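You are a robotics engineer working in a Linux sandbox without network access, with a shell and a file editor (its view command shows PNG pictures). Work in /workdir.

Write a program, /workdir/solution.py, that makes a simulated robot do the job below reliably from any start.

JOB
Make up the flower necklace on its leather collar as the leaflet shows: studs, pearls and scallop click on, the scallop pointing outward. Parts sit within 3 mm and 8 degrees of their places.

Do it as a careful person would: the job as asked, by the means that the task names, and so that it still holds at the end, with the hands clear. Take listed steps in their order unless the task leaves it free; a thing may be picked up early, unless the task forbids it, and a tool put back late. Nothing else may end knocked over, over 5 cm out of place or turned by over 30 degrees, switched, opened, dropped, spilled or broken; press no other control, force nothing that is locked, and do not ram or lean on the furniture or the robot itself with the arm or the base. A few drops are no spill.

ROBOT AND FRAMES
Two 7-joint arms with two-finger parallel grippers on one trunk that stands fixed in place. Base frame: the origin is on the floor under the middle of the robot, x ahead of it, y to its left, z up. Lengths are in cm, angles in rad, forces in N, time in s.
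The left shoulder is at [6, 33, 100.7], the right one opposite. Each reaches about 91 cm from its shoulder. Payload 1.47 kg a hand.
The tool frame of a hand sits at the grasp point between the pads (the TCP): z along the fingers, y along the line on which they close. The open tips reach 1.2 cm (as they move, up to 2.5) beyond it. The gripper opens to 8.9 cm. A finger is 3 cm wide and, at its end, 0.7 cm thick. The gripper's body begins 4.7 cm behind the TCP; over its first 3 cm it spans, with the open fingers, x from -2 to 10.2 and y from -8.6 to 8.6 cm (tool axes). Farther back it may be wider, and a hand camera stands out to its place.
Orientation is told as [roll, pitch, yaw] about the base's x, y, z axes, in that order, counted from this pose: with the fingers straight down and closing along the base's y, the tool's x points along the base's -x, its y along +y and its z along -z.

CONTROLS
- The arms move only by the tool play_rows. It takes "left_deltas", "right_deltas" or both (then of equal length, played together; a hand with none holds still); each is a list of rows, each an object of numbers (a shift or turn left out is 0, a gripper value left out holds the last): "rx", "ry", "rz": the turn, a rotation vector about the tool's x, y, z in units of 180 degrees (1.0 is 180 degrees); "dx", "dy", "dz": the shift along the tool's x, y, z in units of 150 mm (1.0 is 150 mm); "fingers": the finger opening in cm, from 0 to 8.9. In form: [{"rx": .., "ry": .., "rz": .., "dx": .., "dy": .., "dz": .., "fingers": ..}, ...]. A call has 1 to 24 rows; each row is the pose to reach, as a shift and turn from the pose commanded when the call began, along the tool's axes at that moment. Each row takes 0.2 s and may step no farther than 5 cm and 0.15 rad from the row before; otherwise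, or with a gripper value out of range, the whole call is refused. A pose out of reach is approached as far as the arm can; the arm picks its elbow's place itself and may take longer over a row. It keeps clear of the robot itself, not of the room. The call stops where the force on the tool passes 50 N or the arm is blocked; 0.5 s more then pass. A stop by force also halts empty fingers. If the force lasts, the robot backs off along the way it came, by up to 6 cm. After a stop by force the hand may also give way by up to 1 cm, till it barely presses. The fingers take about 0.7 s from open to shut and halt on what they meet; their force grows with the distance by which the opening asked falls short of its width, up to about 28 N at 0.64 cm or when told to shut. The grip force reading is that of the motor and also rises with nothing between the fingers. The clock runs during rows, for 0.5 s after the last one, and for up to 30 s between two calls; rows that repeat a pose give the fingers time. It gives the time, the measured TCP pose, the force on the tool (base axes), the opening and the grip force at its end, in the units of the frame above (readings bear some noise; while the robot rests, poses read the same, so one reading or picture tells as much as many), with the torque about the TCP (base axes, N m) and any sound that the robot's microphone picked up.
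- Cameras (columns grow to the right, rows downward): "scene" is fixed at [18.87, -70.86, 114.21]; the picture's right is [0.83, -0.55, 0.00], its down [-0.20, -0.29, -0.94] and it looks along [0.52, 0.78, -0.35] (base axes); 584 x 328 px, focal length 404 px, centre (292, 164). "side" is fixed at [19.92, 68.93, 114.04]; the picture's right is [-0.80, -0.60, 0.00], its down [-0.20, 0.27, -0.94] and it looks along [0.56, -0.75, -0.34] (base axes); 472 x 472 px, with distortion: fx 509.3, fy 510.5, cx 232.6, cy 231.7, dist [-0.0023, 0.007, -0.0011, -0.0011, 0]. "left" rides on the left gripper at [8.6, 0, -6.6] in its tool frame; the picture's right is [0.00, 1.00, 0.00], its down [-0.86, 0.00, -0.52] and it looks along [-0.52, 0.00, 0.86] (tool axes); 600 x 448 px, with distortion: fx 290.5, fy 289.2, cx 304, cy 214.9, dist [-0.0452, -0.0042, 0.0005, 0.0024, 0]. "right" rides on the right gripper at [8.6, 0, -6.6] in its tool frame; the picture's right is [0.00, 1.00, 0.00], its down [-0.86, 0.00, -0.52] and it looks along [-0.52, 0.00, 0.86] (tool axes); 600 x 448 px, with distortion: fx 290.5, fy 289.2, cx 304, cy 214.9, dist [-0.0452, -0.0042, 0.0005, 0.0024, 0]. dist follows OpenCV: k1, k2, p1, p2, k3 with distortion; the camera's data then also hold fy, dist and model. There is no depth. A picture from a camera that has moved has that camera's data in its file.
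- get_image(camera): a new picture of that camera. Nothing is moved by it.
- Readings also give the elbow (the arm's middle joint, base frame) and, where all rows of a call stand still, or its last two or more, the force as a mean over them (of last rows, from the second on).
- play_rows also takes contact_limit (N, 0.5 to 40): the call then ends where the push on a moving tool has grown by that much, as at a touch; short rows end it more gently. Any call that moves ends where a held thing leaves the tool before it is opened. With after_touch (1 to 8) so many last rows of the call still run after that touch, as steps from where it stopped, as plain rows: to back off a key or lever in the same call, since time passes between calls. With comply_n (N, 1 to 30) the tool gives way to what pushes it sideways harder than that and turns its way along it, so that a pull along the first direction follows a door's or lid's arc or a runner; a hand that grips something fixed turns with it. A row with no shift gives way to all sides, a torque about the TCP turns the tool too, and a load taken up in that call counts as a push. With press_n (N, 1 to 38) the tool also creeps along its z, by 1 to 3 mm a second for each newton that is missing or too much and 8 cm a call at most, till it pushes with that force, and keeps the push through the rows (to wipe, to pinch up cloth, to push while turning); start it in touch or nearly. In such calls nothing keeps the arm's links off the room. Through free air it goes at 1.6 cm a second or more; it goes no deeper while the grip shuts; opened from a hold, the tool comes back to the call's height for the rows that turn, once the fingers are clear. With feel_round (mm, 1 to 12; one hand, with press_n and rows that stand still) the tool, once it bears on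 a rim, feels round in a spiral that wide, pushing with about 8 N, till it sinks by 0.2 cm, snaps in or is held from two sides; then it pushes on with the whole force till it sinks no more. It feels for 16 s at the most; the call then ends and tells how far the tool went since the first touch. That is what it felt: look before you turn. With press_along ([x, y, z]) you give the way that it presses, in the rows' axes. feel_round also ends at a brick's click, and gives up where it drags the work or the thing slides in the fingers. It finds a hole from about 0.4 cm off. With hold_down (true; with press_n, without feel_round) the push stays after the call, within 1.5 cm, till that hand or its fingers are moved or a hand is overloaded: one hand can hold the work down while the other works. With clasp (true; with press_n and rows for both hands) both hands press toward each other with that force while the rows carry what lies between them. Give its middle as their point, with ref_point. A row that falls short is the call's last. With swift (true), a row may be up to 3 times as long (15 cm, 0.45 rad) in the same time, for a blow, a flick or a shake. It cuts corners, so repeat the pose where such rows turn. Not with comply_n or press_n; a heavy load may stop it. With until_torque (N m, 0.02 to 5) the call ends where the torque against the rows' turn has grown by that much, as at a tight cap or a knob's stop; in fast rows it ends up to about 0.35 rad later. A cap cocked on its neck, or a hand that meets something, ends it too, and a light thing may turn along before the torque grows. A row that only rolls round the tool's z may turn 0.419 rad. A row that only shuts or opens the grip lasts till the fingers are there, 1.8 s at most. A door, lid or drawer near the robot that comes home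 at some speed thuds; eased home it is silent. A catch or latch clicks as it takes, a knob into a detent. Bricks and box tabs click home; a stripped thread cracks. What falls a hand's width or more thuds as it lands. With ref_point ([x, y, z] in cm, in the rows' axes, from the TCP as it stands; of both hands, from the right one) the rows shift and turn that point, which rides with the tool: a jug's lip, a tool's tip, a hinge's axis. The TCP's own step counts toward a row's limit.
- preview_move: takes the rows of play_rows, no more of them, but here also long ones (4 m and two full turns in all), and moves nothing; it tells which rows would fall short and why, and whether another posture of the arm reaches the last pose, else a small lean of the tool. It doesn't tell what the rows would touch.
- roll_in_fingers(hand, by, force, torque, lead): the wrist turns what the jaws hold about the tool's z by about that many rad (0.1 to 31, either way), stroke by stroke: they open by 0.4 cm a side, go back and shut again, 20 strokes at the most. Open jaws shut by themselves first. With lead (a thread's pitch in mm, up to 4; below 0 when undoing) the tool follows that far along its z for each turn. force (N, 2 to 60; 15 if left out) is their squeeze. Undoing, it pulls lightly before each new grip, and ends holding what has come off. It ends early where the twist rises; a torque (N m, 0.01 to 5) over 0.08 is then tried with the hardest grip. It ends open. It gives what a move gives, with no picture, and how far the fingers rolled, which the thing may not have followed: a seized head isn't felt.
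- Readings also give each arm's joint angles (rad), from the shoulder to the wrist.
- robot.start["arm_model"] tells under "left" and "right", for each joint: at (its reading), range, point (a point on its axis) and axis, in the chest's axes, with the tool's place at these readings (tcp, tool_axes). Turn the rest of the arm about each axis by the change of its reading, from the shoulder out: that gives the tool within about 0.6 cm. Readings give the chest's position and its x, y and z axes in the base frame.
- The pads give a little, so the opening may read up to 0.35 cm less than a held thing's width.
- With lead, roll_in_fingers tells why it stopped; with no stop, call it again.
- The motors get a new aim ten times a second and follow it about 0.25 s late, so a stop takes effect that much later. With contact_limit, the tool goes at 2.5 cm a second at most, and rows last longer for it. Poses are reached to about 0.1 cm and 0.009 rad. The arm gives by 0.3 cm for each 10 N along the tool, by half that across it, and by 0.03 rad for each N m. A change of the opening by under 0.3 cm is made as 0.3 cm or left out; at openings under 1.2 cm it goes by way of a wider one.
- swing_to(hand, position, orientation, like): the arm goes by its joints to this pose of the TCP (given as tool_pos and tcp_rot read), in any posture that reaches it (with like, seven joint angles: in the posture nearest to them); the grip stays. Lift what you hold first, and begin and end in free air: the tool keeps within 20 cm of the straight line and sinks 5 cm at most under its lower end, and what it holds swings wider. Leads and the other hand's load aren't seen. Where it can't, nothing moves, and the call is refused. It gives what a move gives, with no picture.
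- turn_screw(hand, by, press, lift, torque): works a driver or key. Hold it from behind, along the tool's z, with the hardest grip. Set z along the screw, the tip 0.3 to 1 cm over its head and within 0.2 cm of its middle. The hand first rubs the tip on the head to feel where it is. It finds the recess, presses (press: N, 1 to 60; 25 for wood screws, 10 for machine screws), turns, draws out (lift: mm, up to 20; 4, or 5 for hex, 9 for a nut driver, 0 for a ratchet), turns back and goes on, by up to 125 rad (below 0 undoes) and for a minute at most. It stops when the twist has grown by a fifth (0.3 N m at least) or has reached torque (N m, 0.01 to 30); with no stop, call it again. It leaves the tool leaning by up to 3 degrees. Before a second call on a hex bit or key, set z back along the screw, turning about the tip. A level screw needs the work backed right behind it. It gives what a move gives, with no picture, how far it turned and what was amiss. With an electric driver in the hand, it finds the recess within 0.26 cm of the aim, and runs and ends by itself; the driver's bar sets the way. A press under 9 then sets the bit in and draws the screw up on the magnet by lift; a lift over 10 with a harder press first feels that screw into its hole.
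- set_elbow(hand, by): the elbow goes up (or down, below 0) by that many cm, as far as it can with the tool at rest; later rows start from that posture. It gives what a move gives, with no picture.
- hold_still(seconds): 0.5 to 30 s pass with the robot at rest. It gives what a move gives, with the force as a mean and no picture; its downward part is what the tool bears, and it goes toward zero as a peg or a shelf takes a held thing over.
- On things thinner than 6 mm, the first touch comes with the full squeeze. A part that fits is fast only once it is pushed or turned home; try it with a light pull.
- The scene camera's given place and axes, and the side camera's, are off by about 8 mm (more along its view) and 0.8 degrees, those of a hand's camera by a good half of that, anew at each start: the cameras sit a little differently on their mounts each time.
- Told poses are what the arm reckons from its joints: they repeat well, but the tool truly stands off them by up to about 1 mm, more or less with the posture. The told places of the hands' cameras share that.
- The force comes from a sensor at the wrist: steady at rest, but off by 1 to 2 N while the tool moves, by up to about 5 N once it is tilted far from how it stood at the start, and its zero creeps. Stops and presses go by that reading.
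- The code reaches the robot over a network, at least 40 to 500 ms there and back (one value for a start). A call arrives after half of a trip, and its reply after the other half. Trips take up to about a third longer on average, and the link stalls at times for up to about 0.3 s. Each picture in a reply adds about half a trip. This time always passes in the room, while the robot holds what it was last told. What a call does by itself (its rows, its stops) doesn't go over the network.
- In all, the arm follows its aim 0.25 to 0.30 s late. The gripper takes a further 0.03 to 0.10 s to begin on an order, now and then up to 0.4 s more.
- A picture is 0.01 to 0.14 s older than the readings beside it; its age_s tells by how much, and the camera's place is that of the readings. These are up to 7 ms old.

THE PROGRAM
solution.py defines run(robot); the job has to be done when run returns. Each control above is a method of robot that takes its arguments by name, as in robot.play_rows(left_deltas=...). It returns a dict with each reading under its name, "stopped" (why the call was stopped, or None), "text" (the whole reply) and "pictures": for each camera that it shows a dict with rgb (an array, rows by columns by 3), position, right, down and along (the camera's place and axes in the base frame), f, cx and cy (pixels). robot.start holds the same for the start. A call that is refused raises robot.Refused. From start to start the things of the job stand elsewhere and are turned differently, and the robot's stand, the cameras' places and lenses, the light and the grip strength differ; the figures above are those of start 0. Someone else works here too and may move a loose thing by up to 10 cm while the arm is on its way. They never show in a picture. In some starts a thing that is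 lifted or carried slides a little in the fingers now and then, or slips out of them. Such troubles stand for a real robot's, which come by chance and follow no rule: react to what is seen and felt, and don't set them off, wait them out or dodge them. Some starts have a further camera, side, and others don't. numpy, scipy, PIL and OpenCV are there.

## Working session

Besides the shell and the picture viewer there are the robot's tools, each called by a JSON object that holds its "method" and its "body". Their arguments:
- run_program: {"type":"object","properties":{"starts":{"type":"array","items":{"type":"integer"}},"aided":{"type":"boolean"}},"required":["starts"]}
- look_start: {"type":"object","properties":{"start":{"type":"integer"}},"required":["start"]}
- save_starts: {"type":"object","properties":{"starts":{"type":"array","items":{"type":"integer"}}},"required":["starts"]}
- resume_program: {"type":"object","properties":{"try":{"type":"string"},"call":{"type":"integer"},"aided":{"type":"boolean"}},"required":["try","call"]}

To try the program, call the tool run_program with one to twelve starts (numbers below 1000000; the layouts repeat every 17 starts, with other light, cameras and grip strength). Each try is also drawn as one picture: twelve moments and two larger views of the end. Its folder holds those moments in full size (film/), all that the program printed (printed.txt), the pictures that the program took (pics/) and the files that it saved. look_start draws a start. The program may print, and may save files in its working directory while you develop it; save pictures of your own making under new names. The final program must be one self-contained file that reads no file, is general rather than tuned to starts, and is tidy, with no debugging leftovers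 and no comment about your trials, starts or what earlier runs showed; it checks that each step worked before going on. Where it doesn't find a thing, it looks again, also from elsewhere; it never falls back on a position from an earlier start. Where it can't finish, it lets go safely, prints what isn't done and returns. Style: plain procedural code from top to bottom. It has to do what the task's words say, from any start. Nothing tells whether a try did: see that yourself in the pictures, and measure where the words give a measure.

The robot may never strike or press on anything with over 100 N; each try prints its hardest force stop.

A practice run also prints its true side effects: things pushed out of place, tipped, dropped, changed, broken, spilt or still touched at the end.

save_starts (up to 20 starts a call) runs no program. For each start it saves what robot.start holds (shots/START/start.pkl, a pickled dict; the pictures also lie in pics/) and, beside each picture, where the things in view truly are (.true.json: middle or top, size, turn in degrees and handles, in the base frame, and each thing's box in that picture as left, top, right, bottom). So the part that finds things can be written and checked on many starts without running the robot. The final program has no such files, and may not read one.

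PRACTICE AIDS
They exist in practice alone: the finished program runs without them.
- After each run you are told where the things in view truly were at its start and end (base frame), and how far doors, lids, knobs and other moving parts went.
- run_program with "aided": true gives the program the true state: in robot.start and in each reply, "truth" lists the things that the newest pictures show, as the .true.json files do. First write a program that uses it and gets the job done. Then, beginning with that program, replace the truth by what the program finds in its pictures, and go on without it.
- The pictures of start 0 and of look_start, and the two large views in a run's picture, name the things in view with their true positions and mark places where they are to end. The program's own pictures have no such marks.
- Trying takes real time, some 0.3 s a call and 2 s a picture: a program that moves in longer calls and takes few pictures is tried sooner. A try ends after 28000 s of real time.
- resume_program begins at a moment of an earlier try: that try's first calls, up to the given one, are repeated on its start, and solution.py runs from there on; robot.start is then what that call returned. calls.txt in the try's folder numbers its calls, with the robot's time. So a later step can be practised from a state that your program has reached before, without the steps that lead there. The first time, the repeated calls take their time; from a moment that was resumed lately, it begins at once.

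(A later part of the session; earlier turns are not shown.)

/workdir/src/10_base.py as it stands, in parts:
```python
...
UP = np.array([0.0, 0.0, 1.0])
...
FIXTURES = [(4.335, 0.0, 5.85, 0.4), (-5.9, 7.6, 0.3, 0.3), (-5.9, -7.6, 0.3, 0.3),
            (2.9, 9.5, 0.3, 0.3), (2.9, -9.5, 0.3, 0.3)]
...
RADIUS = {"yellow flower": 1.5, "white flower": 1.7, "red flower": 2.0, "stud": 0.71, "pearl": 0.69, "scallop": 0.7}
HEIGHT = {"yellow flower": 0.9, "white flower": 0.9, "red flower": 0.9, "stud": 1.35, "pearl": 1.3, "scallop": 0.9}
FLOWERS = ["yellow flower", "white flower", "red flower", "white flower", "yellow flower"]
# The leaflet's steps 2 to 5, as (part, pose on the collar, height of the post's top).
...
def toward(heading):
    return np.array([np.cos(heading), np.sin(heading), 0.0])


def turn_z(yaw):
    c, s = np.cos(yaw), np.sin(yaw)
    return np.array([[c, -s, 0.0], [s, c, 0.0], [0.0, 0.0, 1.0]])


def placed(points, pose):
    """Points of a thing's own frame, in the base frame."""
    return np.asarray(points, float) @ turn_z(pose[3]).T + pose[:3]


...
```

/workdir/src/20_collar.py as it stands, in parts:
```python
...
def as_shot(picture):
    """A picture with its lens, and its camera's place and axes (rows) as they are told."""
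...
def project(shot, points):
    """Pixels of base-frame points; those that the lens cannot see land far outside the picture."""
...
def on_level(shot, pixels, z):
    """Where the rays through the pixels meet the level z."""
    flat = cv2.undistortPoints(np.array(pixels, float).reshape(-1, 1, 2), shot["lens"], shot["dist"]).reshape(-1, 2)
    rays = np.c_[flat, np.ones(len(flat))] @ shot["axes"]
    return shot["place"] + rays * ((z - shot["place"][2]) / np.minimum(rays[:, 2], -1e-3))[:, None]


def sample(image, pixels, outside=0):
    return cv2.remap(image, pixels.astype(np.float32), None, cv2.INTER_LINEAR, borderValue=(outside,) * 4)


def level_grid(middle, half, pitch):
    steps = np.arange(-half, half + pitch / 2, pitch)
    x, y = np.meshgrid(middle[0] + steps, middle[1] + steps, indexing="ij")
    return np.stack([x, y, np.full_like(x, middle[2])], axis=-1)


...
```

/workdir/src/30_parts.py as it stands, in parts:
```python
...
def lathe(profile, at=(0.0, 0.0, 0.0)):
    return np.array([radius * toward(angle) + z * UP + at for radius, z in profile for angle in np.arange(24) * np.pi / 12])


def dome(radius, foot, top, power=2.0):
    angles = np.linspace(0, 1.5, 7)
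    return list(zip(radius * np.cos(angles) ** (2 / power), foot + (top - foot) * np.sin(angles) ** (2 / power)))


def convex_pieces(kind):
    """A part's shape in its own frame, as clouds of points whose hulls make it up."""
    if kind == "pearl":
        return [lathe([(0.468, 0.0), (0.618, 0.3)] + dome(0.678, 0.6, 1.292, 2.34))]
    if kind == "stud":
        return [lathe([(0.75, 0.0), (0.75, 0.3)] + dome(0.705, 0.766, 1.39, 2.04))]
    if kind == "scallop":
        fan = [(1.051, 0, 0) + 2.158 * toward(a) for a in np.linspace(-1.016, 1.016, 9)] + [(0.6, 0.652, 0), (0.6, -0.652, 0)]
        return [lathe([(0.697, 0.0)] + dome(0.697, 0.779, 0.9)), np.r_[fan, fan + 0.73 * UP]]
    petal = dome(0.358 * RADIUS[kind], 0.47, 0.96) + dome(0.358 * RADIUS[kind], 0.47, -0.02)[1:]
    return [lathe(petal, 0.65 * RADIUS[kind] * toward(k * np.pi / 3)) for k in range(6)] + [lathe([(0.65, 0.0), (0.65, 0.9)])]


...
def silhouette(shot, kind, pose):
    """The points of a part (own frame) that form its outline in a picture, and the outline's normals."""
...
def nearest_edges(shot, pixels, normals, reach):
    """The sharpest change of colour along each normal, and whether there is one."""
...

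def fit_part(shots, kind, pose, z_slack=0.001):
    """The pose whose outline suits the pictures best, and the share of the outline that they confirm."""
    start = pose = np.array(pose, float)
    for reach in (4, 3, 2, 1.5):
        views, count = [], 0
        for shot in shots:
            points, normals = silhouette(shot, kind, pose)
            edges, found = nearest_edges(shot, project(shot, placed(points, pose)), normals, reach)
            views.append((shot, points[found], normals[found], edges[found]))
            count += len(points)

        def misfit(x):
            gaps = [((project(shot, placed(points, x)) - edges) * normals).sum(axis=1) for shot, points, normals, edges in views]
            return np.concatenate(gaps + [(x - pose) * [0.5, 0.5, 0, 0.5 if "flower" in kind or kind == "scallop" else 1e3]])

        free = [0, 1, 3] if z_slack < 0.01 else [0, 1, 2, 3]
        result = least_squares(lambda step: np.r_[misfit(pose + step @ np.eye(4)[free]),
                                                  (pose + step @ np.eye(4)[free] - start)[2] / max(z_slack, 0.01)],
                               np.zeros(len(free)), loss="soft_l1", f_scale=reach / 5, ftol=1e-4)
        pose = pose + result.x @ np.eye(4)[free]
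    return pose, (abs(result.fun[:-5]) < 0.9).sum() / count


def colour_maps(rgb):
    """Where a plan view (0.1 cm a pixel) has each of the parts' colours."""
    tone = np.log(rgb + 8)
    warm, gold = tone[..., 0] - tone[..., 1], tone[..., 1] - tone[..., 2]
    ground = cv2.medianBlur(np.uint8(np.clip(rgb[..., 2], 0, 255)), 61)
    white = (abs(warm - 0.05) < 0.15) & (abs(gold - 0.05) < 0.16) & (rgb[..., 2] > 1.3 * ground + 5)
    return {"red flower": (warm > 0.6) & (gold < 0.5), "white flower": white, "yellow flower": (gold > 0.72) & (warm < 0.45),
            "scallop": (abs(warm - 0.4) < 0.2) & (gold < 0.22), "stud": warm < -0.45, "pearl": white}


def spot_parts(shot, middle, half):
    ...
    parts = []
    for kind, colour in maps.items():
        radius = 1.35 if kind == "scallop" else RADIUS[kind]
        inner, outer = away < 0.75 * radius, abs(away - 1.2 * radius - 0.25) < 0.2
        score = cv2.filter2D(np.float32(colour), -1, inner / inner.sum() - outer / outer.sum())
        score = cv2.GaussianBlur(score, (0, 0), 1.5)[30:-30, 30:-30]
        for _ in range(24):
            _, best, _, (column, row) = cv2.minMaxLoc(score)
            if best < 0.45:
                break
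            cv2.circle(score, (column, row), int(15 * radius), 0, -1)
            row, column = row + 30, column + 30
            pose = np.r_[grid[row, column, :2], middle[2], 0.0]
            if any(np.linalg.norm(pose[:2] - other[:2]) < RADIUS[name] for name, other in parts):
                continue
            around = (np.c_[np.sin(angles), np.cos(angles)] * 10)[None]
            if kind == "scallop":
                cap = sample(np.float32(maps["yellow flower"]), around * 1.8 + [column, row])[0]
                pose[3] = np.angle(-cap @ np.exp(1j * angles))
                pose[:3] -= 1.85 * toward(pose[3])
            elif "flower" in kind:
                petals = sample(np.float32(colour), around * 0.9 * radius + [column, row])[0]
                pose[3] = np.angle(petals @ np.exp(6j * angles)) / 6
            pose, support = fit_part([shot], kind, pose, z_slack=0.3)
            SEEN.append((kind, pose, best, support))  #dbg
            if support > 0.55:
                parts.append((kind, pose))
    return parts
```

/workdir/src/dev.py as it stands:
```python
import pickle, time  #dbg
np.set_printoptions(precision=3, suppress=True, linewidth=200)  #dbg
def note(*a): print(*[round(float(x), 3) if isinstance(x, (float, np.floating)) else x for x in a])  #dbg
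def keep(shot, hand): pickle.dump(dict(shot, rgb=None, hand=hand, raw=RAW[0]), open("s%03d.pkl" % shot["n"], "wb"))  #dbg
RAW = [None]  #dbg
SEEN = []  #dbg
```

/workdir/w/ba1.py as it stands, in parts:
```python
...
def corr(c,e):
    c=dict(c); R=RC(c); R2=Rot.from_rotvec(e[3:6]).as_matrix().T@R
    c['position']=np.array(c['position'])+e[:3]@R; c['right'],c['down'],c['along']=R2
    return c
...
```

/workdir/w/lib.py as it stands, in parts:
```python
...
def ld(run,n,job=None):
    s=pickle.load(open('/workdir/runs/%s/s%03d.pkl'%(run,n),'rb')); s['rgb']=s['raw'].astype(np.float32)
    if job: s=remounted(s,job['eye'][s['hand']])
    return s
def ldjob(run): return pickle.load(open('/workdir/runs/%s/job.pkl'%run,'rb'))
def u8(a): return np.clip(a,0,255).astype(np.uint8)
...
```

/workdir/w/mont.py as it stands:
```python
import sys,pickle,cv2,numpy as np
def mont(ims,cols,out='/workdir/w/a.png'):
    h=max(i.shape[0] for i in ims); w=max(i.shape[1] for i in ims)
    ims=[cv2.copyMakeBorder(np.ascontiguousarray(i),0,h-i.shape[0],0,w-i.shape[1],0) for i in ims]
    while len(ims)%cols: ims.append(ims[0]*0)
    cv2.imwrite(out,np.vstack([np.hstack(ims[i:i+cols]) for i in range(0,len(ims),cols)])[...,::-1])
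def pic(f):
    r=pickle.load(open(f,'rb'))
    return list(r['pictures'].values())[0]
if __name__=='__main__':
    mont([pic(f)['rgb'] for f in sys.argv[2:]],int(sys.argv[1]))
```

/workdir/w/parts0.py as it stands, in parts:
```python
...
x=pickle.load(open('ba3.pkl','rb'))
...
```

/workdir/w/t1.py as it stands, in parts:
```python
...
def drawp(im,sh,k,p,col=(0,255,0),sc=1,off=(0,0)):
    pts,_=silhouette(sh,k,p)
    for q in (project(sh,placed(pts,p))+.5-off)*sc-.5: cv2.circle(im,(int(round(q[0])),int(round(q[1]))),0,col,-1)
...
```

```bash
cd /workdir/src; python3 - <<'E'
s=open('30_parts.py').read()
a=s.index('def fit_part'); b=s.index('def colour_maps')
s=s[:a]+'''def fit_part(shots, kind, pose, z_slack=0.001):
    """The pose whose outline suits the pictures best, and the share of the outline that they confirm."""
    start = pose = np.array(pose, float)
    stiffness = np.array([0.3, 0.3, 1 / z_slack, 1e3 if kind in ROUND else 0.3])
    for reach in (4, 3, 2, 1.5):
        gaps, slopes, count = [], [], 0
        for shot in shots:
            points, normals = silhouette(shot, kind, pose)
            pixels = project(shot, placed(points, pose))
            edges, found = nearest_edges(shot, pixels, normals, reach)
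            nudged = np.array([project(shot, placed(points, pose + nudge)) for nudge in np.eye(4) * 1e-3])
            gaps.append(((edges - pixels) * normals).sum(axis=1)[found])
            slopes.append(((nudged - pixels) * normals * 1e3).sum(axis=2).T[found])
            count += len(points)
        gaps, slopes, step = np.concatenate(gaps), np.concatenate(slopes), np.zeros(4)
        for _ in range(6):
            weighted = slopes.T / (1 + ((gaps - slopes @ step) * 3 / reach) ** 2)
            step = np.linalg.solve(weighted @ slopes + np.diag(stiffness ** 2), weighted @ gaps + stiffness ** 2 * (start - pose))
        pose = pose + step
    return pose, (abs(gaps - slopes @ step) < 0.9).sum() / count


'''+s[b:]
s=s.replace("if best < 0.45","if best < 0.55").replace("support > 0.55","support > 0.7")
open('30_parts.py','w').write(s)
s=open('10_base.py').read()
s=s.replace('FLOWERS = [','ROUND = ("stud", "pearl")\nFLOWERS = [')
open('10_base.py','w').write(s)
E
cd ../w; ls ../runs/007_start0 ../runs/008_start0 | tr '\n' ' '; python3 - <<'E'
from lib import *
from mont import pic
ims=[]
for f in sorted(glob.glob('/workdir/runs/00[78]_start0/[sp]_[0-5].pkl'))[:24]:
    p=pic(f); im=cv2.resize(p['rgb'][225:345,235:355],None,fx=2.4,fy=2.4,interpolation=cv2.INTER_CUBIC); cv2.putText(im,f[14:17]+f[-7:-4],(3,15),0,.5,(255,255,255)); ims.append(im)
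mont(ims,6)
E
```

```text
../runs/007_start0: c_0.pkl c_1.pkl c_2.pkl c_3.pkl c_4.pkl c_5.pkl calls.txt end.pkl f_0.pkl f_1.pkl f_2.pkl f_3.pkl f_5.pkl film film.png p2_0.pkl p2_1.pkl p2_2.pkl p2_3.pkl p2_4.pkl p2_5.pkl p_0.pkl p_1.pkl p_2.pkl p_3.pkl p_4.pkl p_5.pkl pics printed.txt s_0.pkl s_1.pkl s_2.pkl s_3.pkl s_4.pkl s_5.pkl solution.py  ../runs/008_start0: calls.txt f2_0.pkl f2_1.pkl f2_2.pkl f2_3.pkl f2_5.pkl f_0.pkl f_1.pkl f_2.pkl f_3.pkl f_5.pkl film film.png pics printed.txt solution.py 
```

View /workdir/w/a.png

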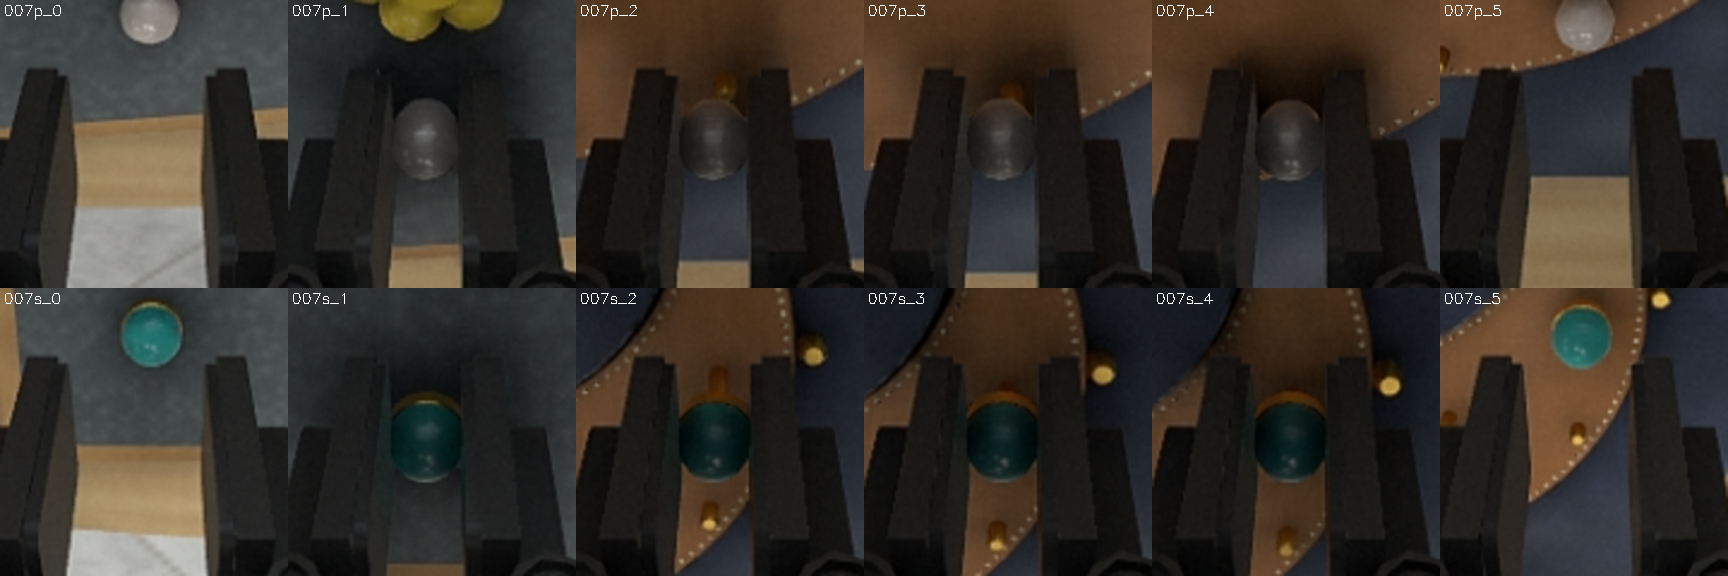

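```bash
cd /workdir/w; head -20 parts0.py; cat > t2.py <<'E'
import parts0
from lib import *
import lib
ts=[as_shot(c) for c in parts0.ts]
def mk(kind,s):
    if kind=='pearl': return [lathe([(s[4],0),((s[4]+2*s[0])/3+.01,s[1]/2)]+dome(s[0],s[1],s[2],s[3]))]
    if kind=='stud': return [lathe([(s[4],s[5])]+dome(s[0],s[1],s[2],s[3]))]
    if kind=='scallop':
        fan=[(s[3],0,0)+s[4]*toward(a) for a in np.linspace(-s[5],s[5],9)]+[(s[6],s[7],0),(s[6],-s[7],0)]
        return [lathe([(s[0],0)]+dome(s[0],s[1],s[2])),np.r_[fan,fan+s[8]*UP]]
    R=RADIUS[kind]; pet=dome(s[1]*R,s[2],s[2]+s[3])+dome(s[1]*R,s[2],s[2]-s[3])[1:]
    return [lathe(pet,s[0]*R*toward(k*np.pi/3)) for k in range(6)]+[lathe([(.65,0),(.65,.9)])]
def vis(c,P):
    q=project(c,P); return (q>4).all() and q[:,0].max()<595 and q[:,1].max()<440 and not ((q[:,1]>268)&(abs(q[:,0]-290)>95)).any()
from scipy.optimize import minimize
def refit(kind,s,ps):
    s=np.array(s,float); ps=np.array(ps,float)
    for reach in (2.5,2,1.5,1.5):
        SHAPES[kind]=mk(kind,s); ob=[]
        base=np.vstack(mk(kind,s)); tree=cKDTree(base)
        for j,p in enumerate(ps):
            for c in ts:
                if not vis(c,placed(base,p)): continue
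                pts,nr=silhouette(c,kind,p); e,ok=nearest_edges(c,project(c,placed(pts,p)),nr,reach)
                d,i=tree.query(pts[ok],2); w=d[:,::-1]/d.sum(1,keepdims=True)
                ob.append((j,c,pts[ok],nr[ok],e[ok],i,w))
        def f(v):
            dl=np.vstack(mk(kind,v[:len(s)]))-base; q=v[len(s):].reshape(-1,4); r=[]
            for j,c,pts,nr,e,i,w in ob: r.append(((project(c,placed(pts+(dl[i]*w[...,None]).sum(1),q[j]))-e)*nr).sum(1))
            return np.concatenate(r+[(q[:,2]-74.82)*1000,q[:,3]-ps[:,3],(v[:len(s)]-s)*3])
        z=least_squares(f,np.r_[s,ps.ravel()],loss='soft_l1',f_scale=.4); s=z.x[:len(s)]; ps=z.x[len(s):].reshape(-1,4)
    print(kind,s,ps[0],len(ob),round(z.fun.std(),3))
refit('pearl',[.678,.6,1.292,2.34,.468],[(59,-31.3,74.8,0),(65.4,-24.3,74.8,0),(73.5,-36.5,74.8,0)])
refit('stud',[.66,.766,1.39,2.04,.66,.3],[(58.4,-25,74.8,0),(65.9,-30.7,74.8,0),(72.9,-30.1,74.8,0)])
refit('yellow flower',[.65,.358,.47,.49],[(59.5,-37.7,74.8,np.radians(-17))])
refit('white flower',[.65,.358,.47,.49],[(72.3,-23.7,74.8,np.radians(-68))])
refit('scallop',[.697,.779,.9,1.051,2.158,1.016,.6,.652,.73],[(67.6,-37.0,74.8,np.radians(185))])
E
python3 t2.py 2>&1 | tail
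```

```text
from ba3 import *
x=pickle.load(open('ba3.pkl','rb'))
ts=[corr(pic(D+'t%d.pkl'%i),x[:6]) for i in range(9)]+[corr(pic('../runs/003_start0/t1.pkl'),x[:6])]
def persp(c,ctr,w=2.0,n=200):
    d=np.array(ctr)-c['position']; d/=np.linalg.norm(d); r=np.cross(d,[0,0,1]); r/=np.linalg.norm(r); u=np.cross(r,d)
    a,b=np.meshgrid(np.linspace(-w/2,w/2,n),np.linspace(w/2,-w/2,n))
    P=ctr+a[...,None]*r+b[...,None]*u
    t=cv2.remap(c['rgb'],proj(c,P.reshape(-1,3)).reshape(n,n,2).astype(np.float32),None,cv2.INTER_CUBIC)
    def to(Q):
        Q=Q-c['position']; Q=Q*(np.linalg.norm(np.array(ctr)-c['position'])/(Q@d))[:,None]+c['position']-ctr
        return np.c_[(Q@r/w+.5)*(n-1),(.5-Q@u/w)*(n-1)]
    return np.clip(t*1.4,0,255).astype(np.uint8),to
def ring(p,r,z,n=60):
    a=np.linspace(0,2*np.pi,n); return np.c_[p[0]+r*np.cos(a),p[1]+r*np.sin(a),np.full(n,74.8+z)]
def draw(t,q,col=(255,0,0),hull=False):
    q=np.int32(q*16)
    if hull: q=cv2.convexHull(q)
    cv2.polylines(t,[q],True,col,1,cv2.LINE_AA,4)
def ell(p,r,zc,rz): return np.vstack([ring(p,r*np.cos(b),max(0,zc+rz*np.sin(b))) for b in np.linspace(-1.57,1.57,40)])
if __name__=='__main__':
<string>:402: RuntimeWarning: divide by zero encountered in power
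<string>:397: RuntimeWarning: invalid value encountered in multiply
pearl [0.679 0.593 1.289 2.374 0.466] [ 58.928 -31.249  74.82    0.008] 28 0.318
stud [0.69  0.777 1.346 2.236 0.667 0.442] [ 58.359 -24.858  74.82   -0.012] 23 0.423
yellow flower [0.649 0.357 0.477 0.468] [ 59.503 -37.654  74.82   -0.294] 9 0.336
white flower [0.651 0.353 0.477 0.516] [ 72.331 -23.584  74.82   -1.185] 4 0.266
scallop [0.684 0.827 0.314 1.076 2.136 1.026 0.559 0.609 0.762] [ 67.714 -36.932  74.821   3.228] 9 0.525
```

```bash
cd /workdir/src; python3 - <<'E'
s=open('30_parts.py').read()
s=s.replace("[lathe([(0.468, 0.0), (0.618, 0.3)] + dome(0.678, 0.6, 1.292, 2.34))]","[lathe([(0.467, 0.0), (0.618, 0.3)] + dome(0.679, 0.595, 1.29, 2.36))]")
s=s.replace("[lathe([(0.75, 0.0), (0.75, 0.3)] + dome(0.705, 0.766, 1.39, 2.04))]","[lathe([(0.667, 0.44)] + dome(0.69, 0.777, 1.346, 2.24))]")
s=s.replace("fan = [(1.051, 0, 0) + 2.158 * toward(a) for a in np.linspace(-1.016, 1.016, 9)] + [(0.6, 0.652, 0), (0.6, -0.652, 0)]","fan = [(1.07, 0, 0) + 2.14 * toward(a) for a in np.linspace(-1.025, 1.025, 9)] + [(0.56, 0.61, 0), (0.56, -0.61, 0)]")
s=s.replace("[lathe([(0.697, 0.0)] + dome(0.697, 0.779, 0.9)), np.r_[fan, fan + 0.73 * UP]]","[lathe([(0.69, 0.0), (0.69, 0.84)]), np.r_[fan, fan + 0.75 * UP]]")
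s=s.replace("dome(0.358 * RADIUS[kind], 0.47, 0.96) + dome(0.358 * RADIUS[kind], 0.47, -0.02)","dome(0.356 * RADIUS[kind], 0.477, 0.96) + dome(0.356 * RADIUS[kind], 0.477, 0.0)")
open('30_parts.py','w').write(s)
E
cd ../w; cat > t3.py <<'E'
import parts0
from lib import *
from mont import pic
from t1 import drawp
ims=[]
for pre,kind,run in (('p','pearl','007'),('p2','pearl','007'),('s','stud','007'),('c','scallop','007'),('f','white flower','008'),('f2','yellow flower','008')):
    ref=None
    for i in (1,2,3,4):
        f='/workdir/runs/%s_start0/%s_%d.pkl'%(run,pre,i)
        if not os.path.exists(f): continue
        sh=as_shot(parts0.corr(pic(f),parts0.x[:6])); A=sh['axes']
        head=np.arctan2(-A[0,0],A[0,1])+np.pi
        if ref is None:
            px={'pearl':(292,283),'stud':(292,288),'scallop':(292,298),'white flower':(292,283),'yellow flower':(292,283)}[kind]
            p=np.r_[on_level(sh,[px],74.82+.6)[0]-[0,0,.6],head+np.pi*(kind=='scallop')]
            cands=[fit_part([sh],kind,p+np.r_[toward(head)*d,0]) for d in (-.6,-.3,0,.3,.6)]
            p,su=max(cands,key=lambda c:c[1])
            ref=(A@(p[:3]-sh['place']),p[3]-head)
        else:
            p0=np.r_[sh['place']+ref[0]@A,ref[1]+head]; p,su=fit_part([sh],kind,p0)
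            print(pre,i,((p-p0)[:3]@turn_z(head))[:2],round(p[3]-p0[3],3),round(su,2))
        im=cv2.resize(u8(sh['raw'] if 'raw' in sh else sh['rgb']*1.6)[225:345,235:355],None,fx=2,fy=2,interpolation=cv2.INTER_CUBIC); drawp(im,sh,kind,p,sc=2,off=(235,225)); ims.append(im)
mont(ims,8)
E
python3 t3.py 2>&1 | tail -30
```

```text
p 2 [-0.004 -0.031] 0.0 0.78
p 3 [-0.   -0.03] 0.0 0.78
p 4 [-0.038 -0.026] 0.0 0.84
p2 2 [ 0.007 -0.014] 0.0 0.85
p2 3 [ 0.016 -0.004] 0.0 0.74
p2 4 [ 0.013 -0.013] 0.0 0.81
s 2 [0.009 0.002] 0.0 0.96
s 3 [0.017 0.001] 0.0 0.97
s 4 [0.01  0.002] 0.0 0.95
c 2 [ 0.001 -0.009] -0.007 0.5
c 3 [ 0.007 -0.008] -0.004 0.52
c 4 [ 0.008 -0.005] -0.003 0.55
f 2 [-0.005 -0.006] -0.003 0.96
f 3 [-0.002 -0.008] -0.002 0.95
f2 2 [ 0.    -0.006] 0.005 0.81
f2 3 [ 0.01  -0.004] 0.0 0.87
```

View /workdir/w/a.png

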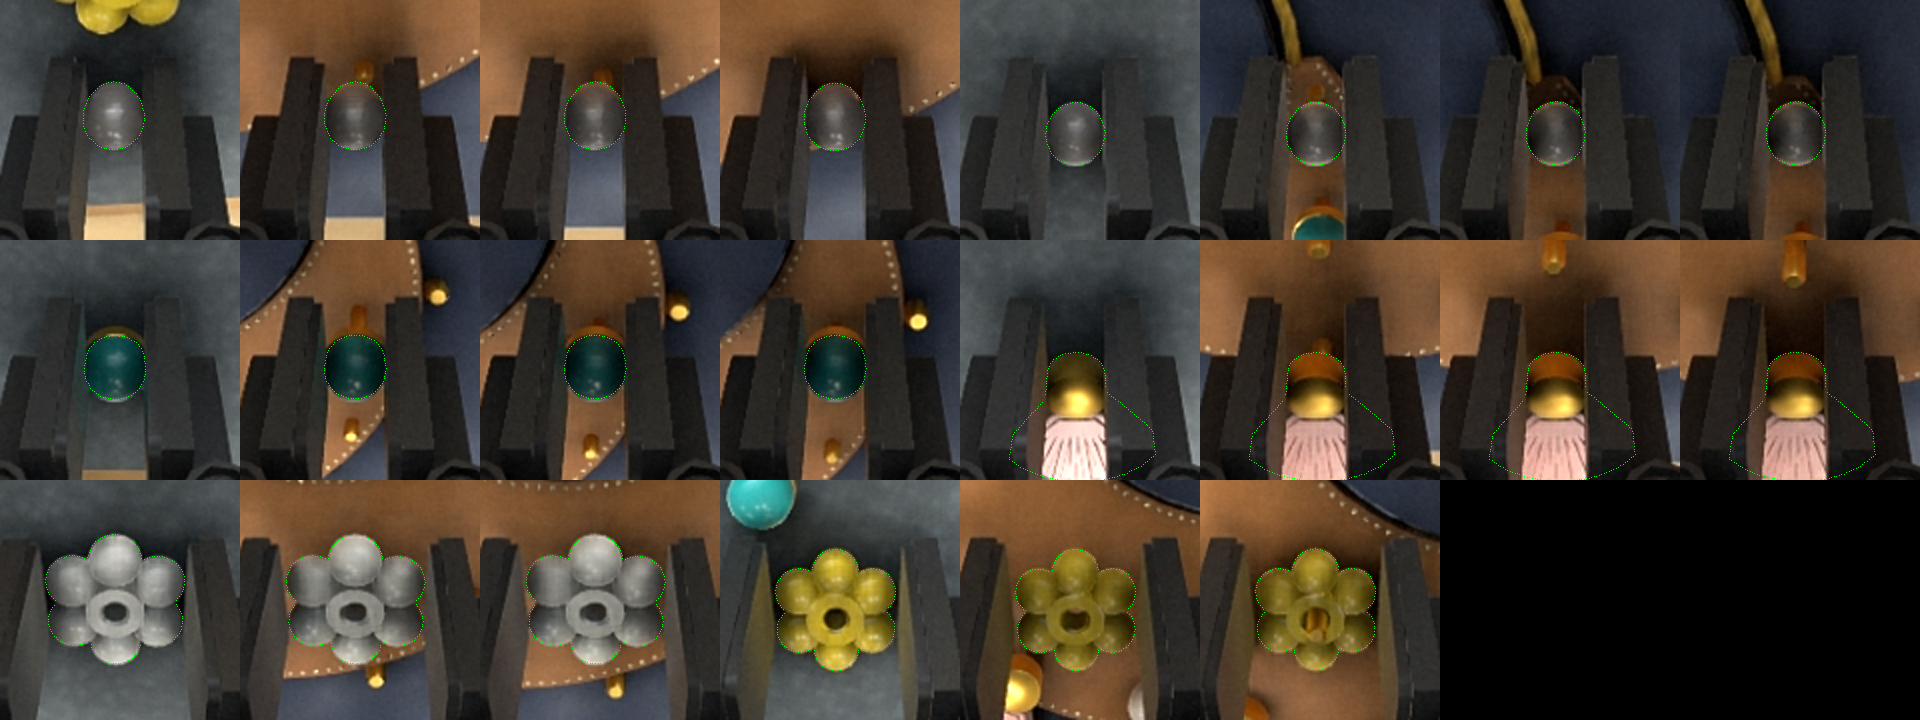

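```bash
cd /workdir/w; cat > t4.py <<'E'
from lib import *
run='009_start2'; job=ldjob(run); c=job['collar']['left']
ims=[]
for n in (8,9):
    sh=ld(run,n,job)
    for y0 in (18,37.3):
        ys=np.arange(y0-2.5,y0+2.5,.02); P=np.stack(np.meshgrid(np.arange(70,73,.1),ys,[c[2]-.78],indexing='ij'),-1)[:,:,0]
        r=sample(sh['rgb'],project(sh,P)).mean(0); w=np.log(r[:,0]/r[:,2]); k=np.nonzero(np.diff((w>.3).astype(int)))[0]
        print(n,sh['place'],ys[k].round(2))
for n in (5,1):
    sh=ld(run,n,job); g=level_grid([0,0,0],15,.04); im=u8(sample(sh['rgb'],project(sh,placed(g,c))))[::-1,::-1].copy()
    for x,y,r,t in FIXTURES: cv2.circle(im,(int(375-y*25),int(375-x*25)),int(r*25),(0,255,0))
    for k in range(-15,16,5): cv2.line(im,(375+k*25,0),(375+k*25,8),(255,255,255)); cv2.line(im,(0,375+k*25),(8,375+k*25),(255,255,255))
    ims.append(im)
mont(ims,2)
E
python3 t4.py | tail
```

```text
8 [ 72.52   18.718 100.212] [17.98]
8 [ 72.52   18.718 100.212] [37.58]
9 [ 72.42   34.728 100.202] [18.]
9 [ 72.42   34.728 100.202] [37.54]
```

View /workdir/w/a.png

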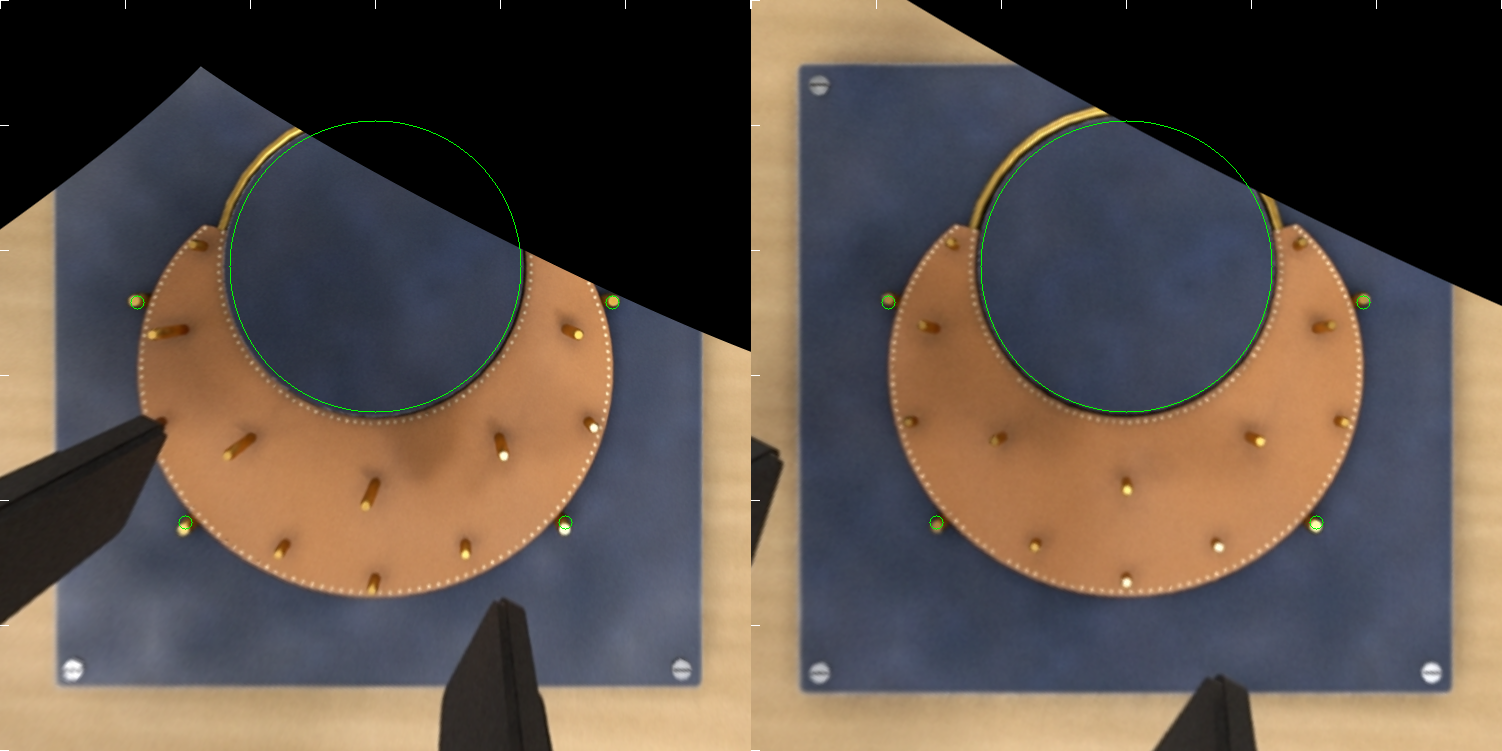

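```bash
cd /workdir/w; cat > t4.py <<'E'
from lib import *
run='009_start2'; job=ldjob(run); c=job['collar']['left']
for n in range(1,10):
    sh=ld(run,n,job)
    ys=np.arange(15.5,21.5,.02); P=np.stack(np.meshgrid(np.arange(64,66,.1),ys,[c[2]-.76],indexing='ij'),-1)[:,:,0]
    px=project(sh,P)
    if px.min()<0 or px[...,0].max()>599 or px[...,1].max()>440: continue
    r=sample(sh['rgb'],px).mean(0); w=np.log(r[:,0]/r[:,2]); k=np.nonzero(np.diff((w>.3).astype(int)))[0]
    print(n,sh['place'],ys[k].round(2))
E
python3 t4.py | tail; sed -n 1,200p ../runs/008_start0/solution.py | grep -n "contact_limit\|stopped" | head
```

```text
1 [71.765 -2.331 96.915] []
5 [75.445 -6.427 89.846] [16.68 17.76]
6 [66.623 -8.822 90.09 ] [17.8]
8 [ 72.52   18.718 100.212] [17.96]
9 [ 72.42   34.728 100.202] [18.]
25:        if m == n or S['r']['stopped']: return S['r']
45:        say(n + ' touch %.2f' % p[2], move(robot, h, p + 0.6 * Z, R)); r = move(robot, h, p - 0.4 * Z, R, step=0.1, contact_limit=2)
62:        say(n + ' down', move(robot, h, p, R, step=0.5, hold=2, contact_limit=3))
69:        say(n + ' touch', move(robot, h, q - 0.3 * Z, R, step=0.1, contact_limit=2)); snap(robot, h, n + '_3')
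```

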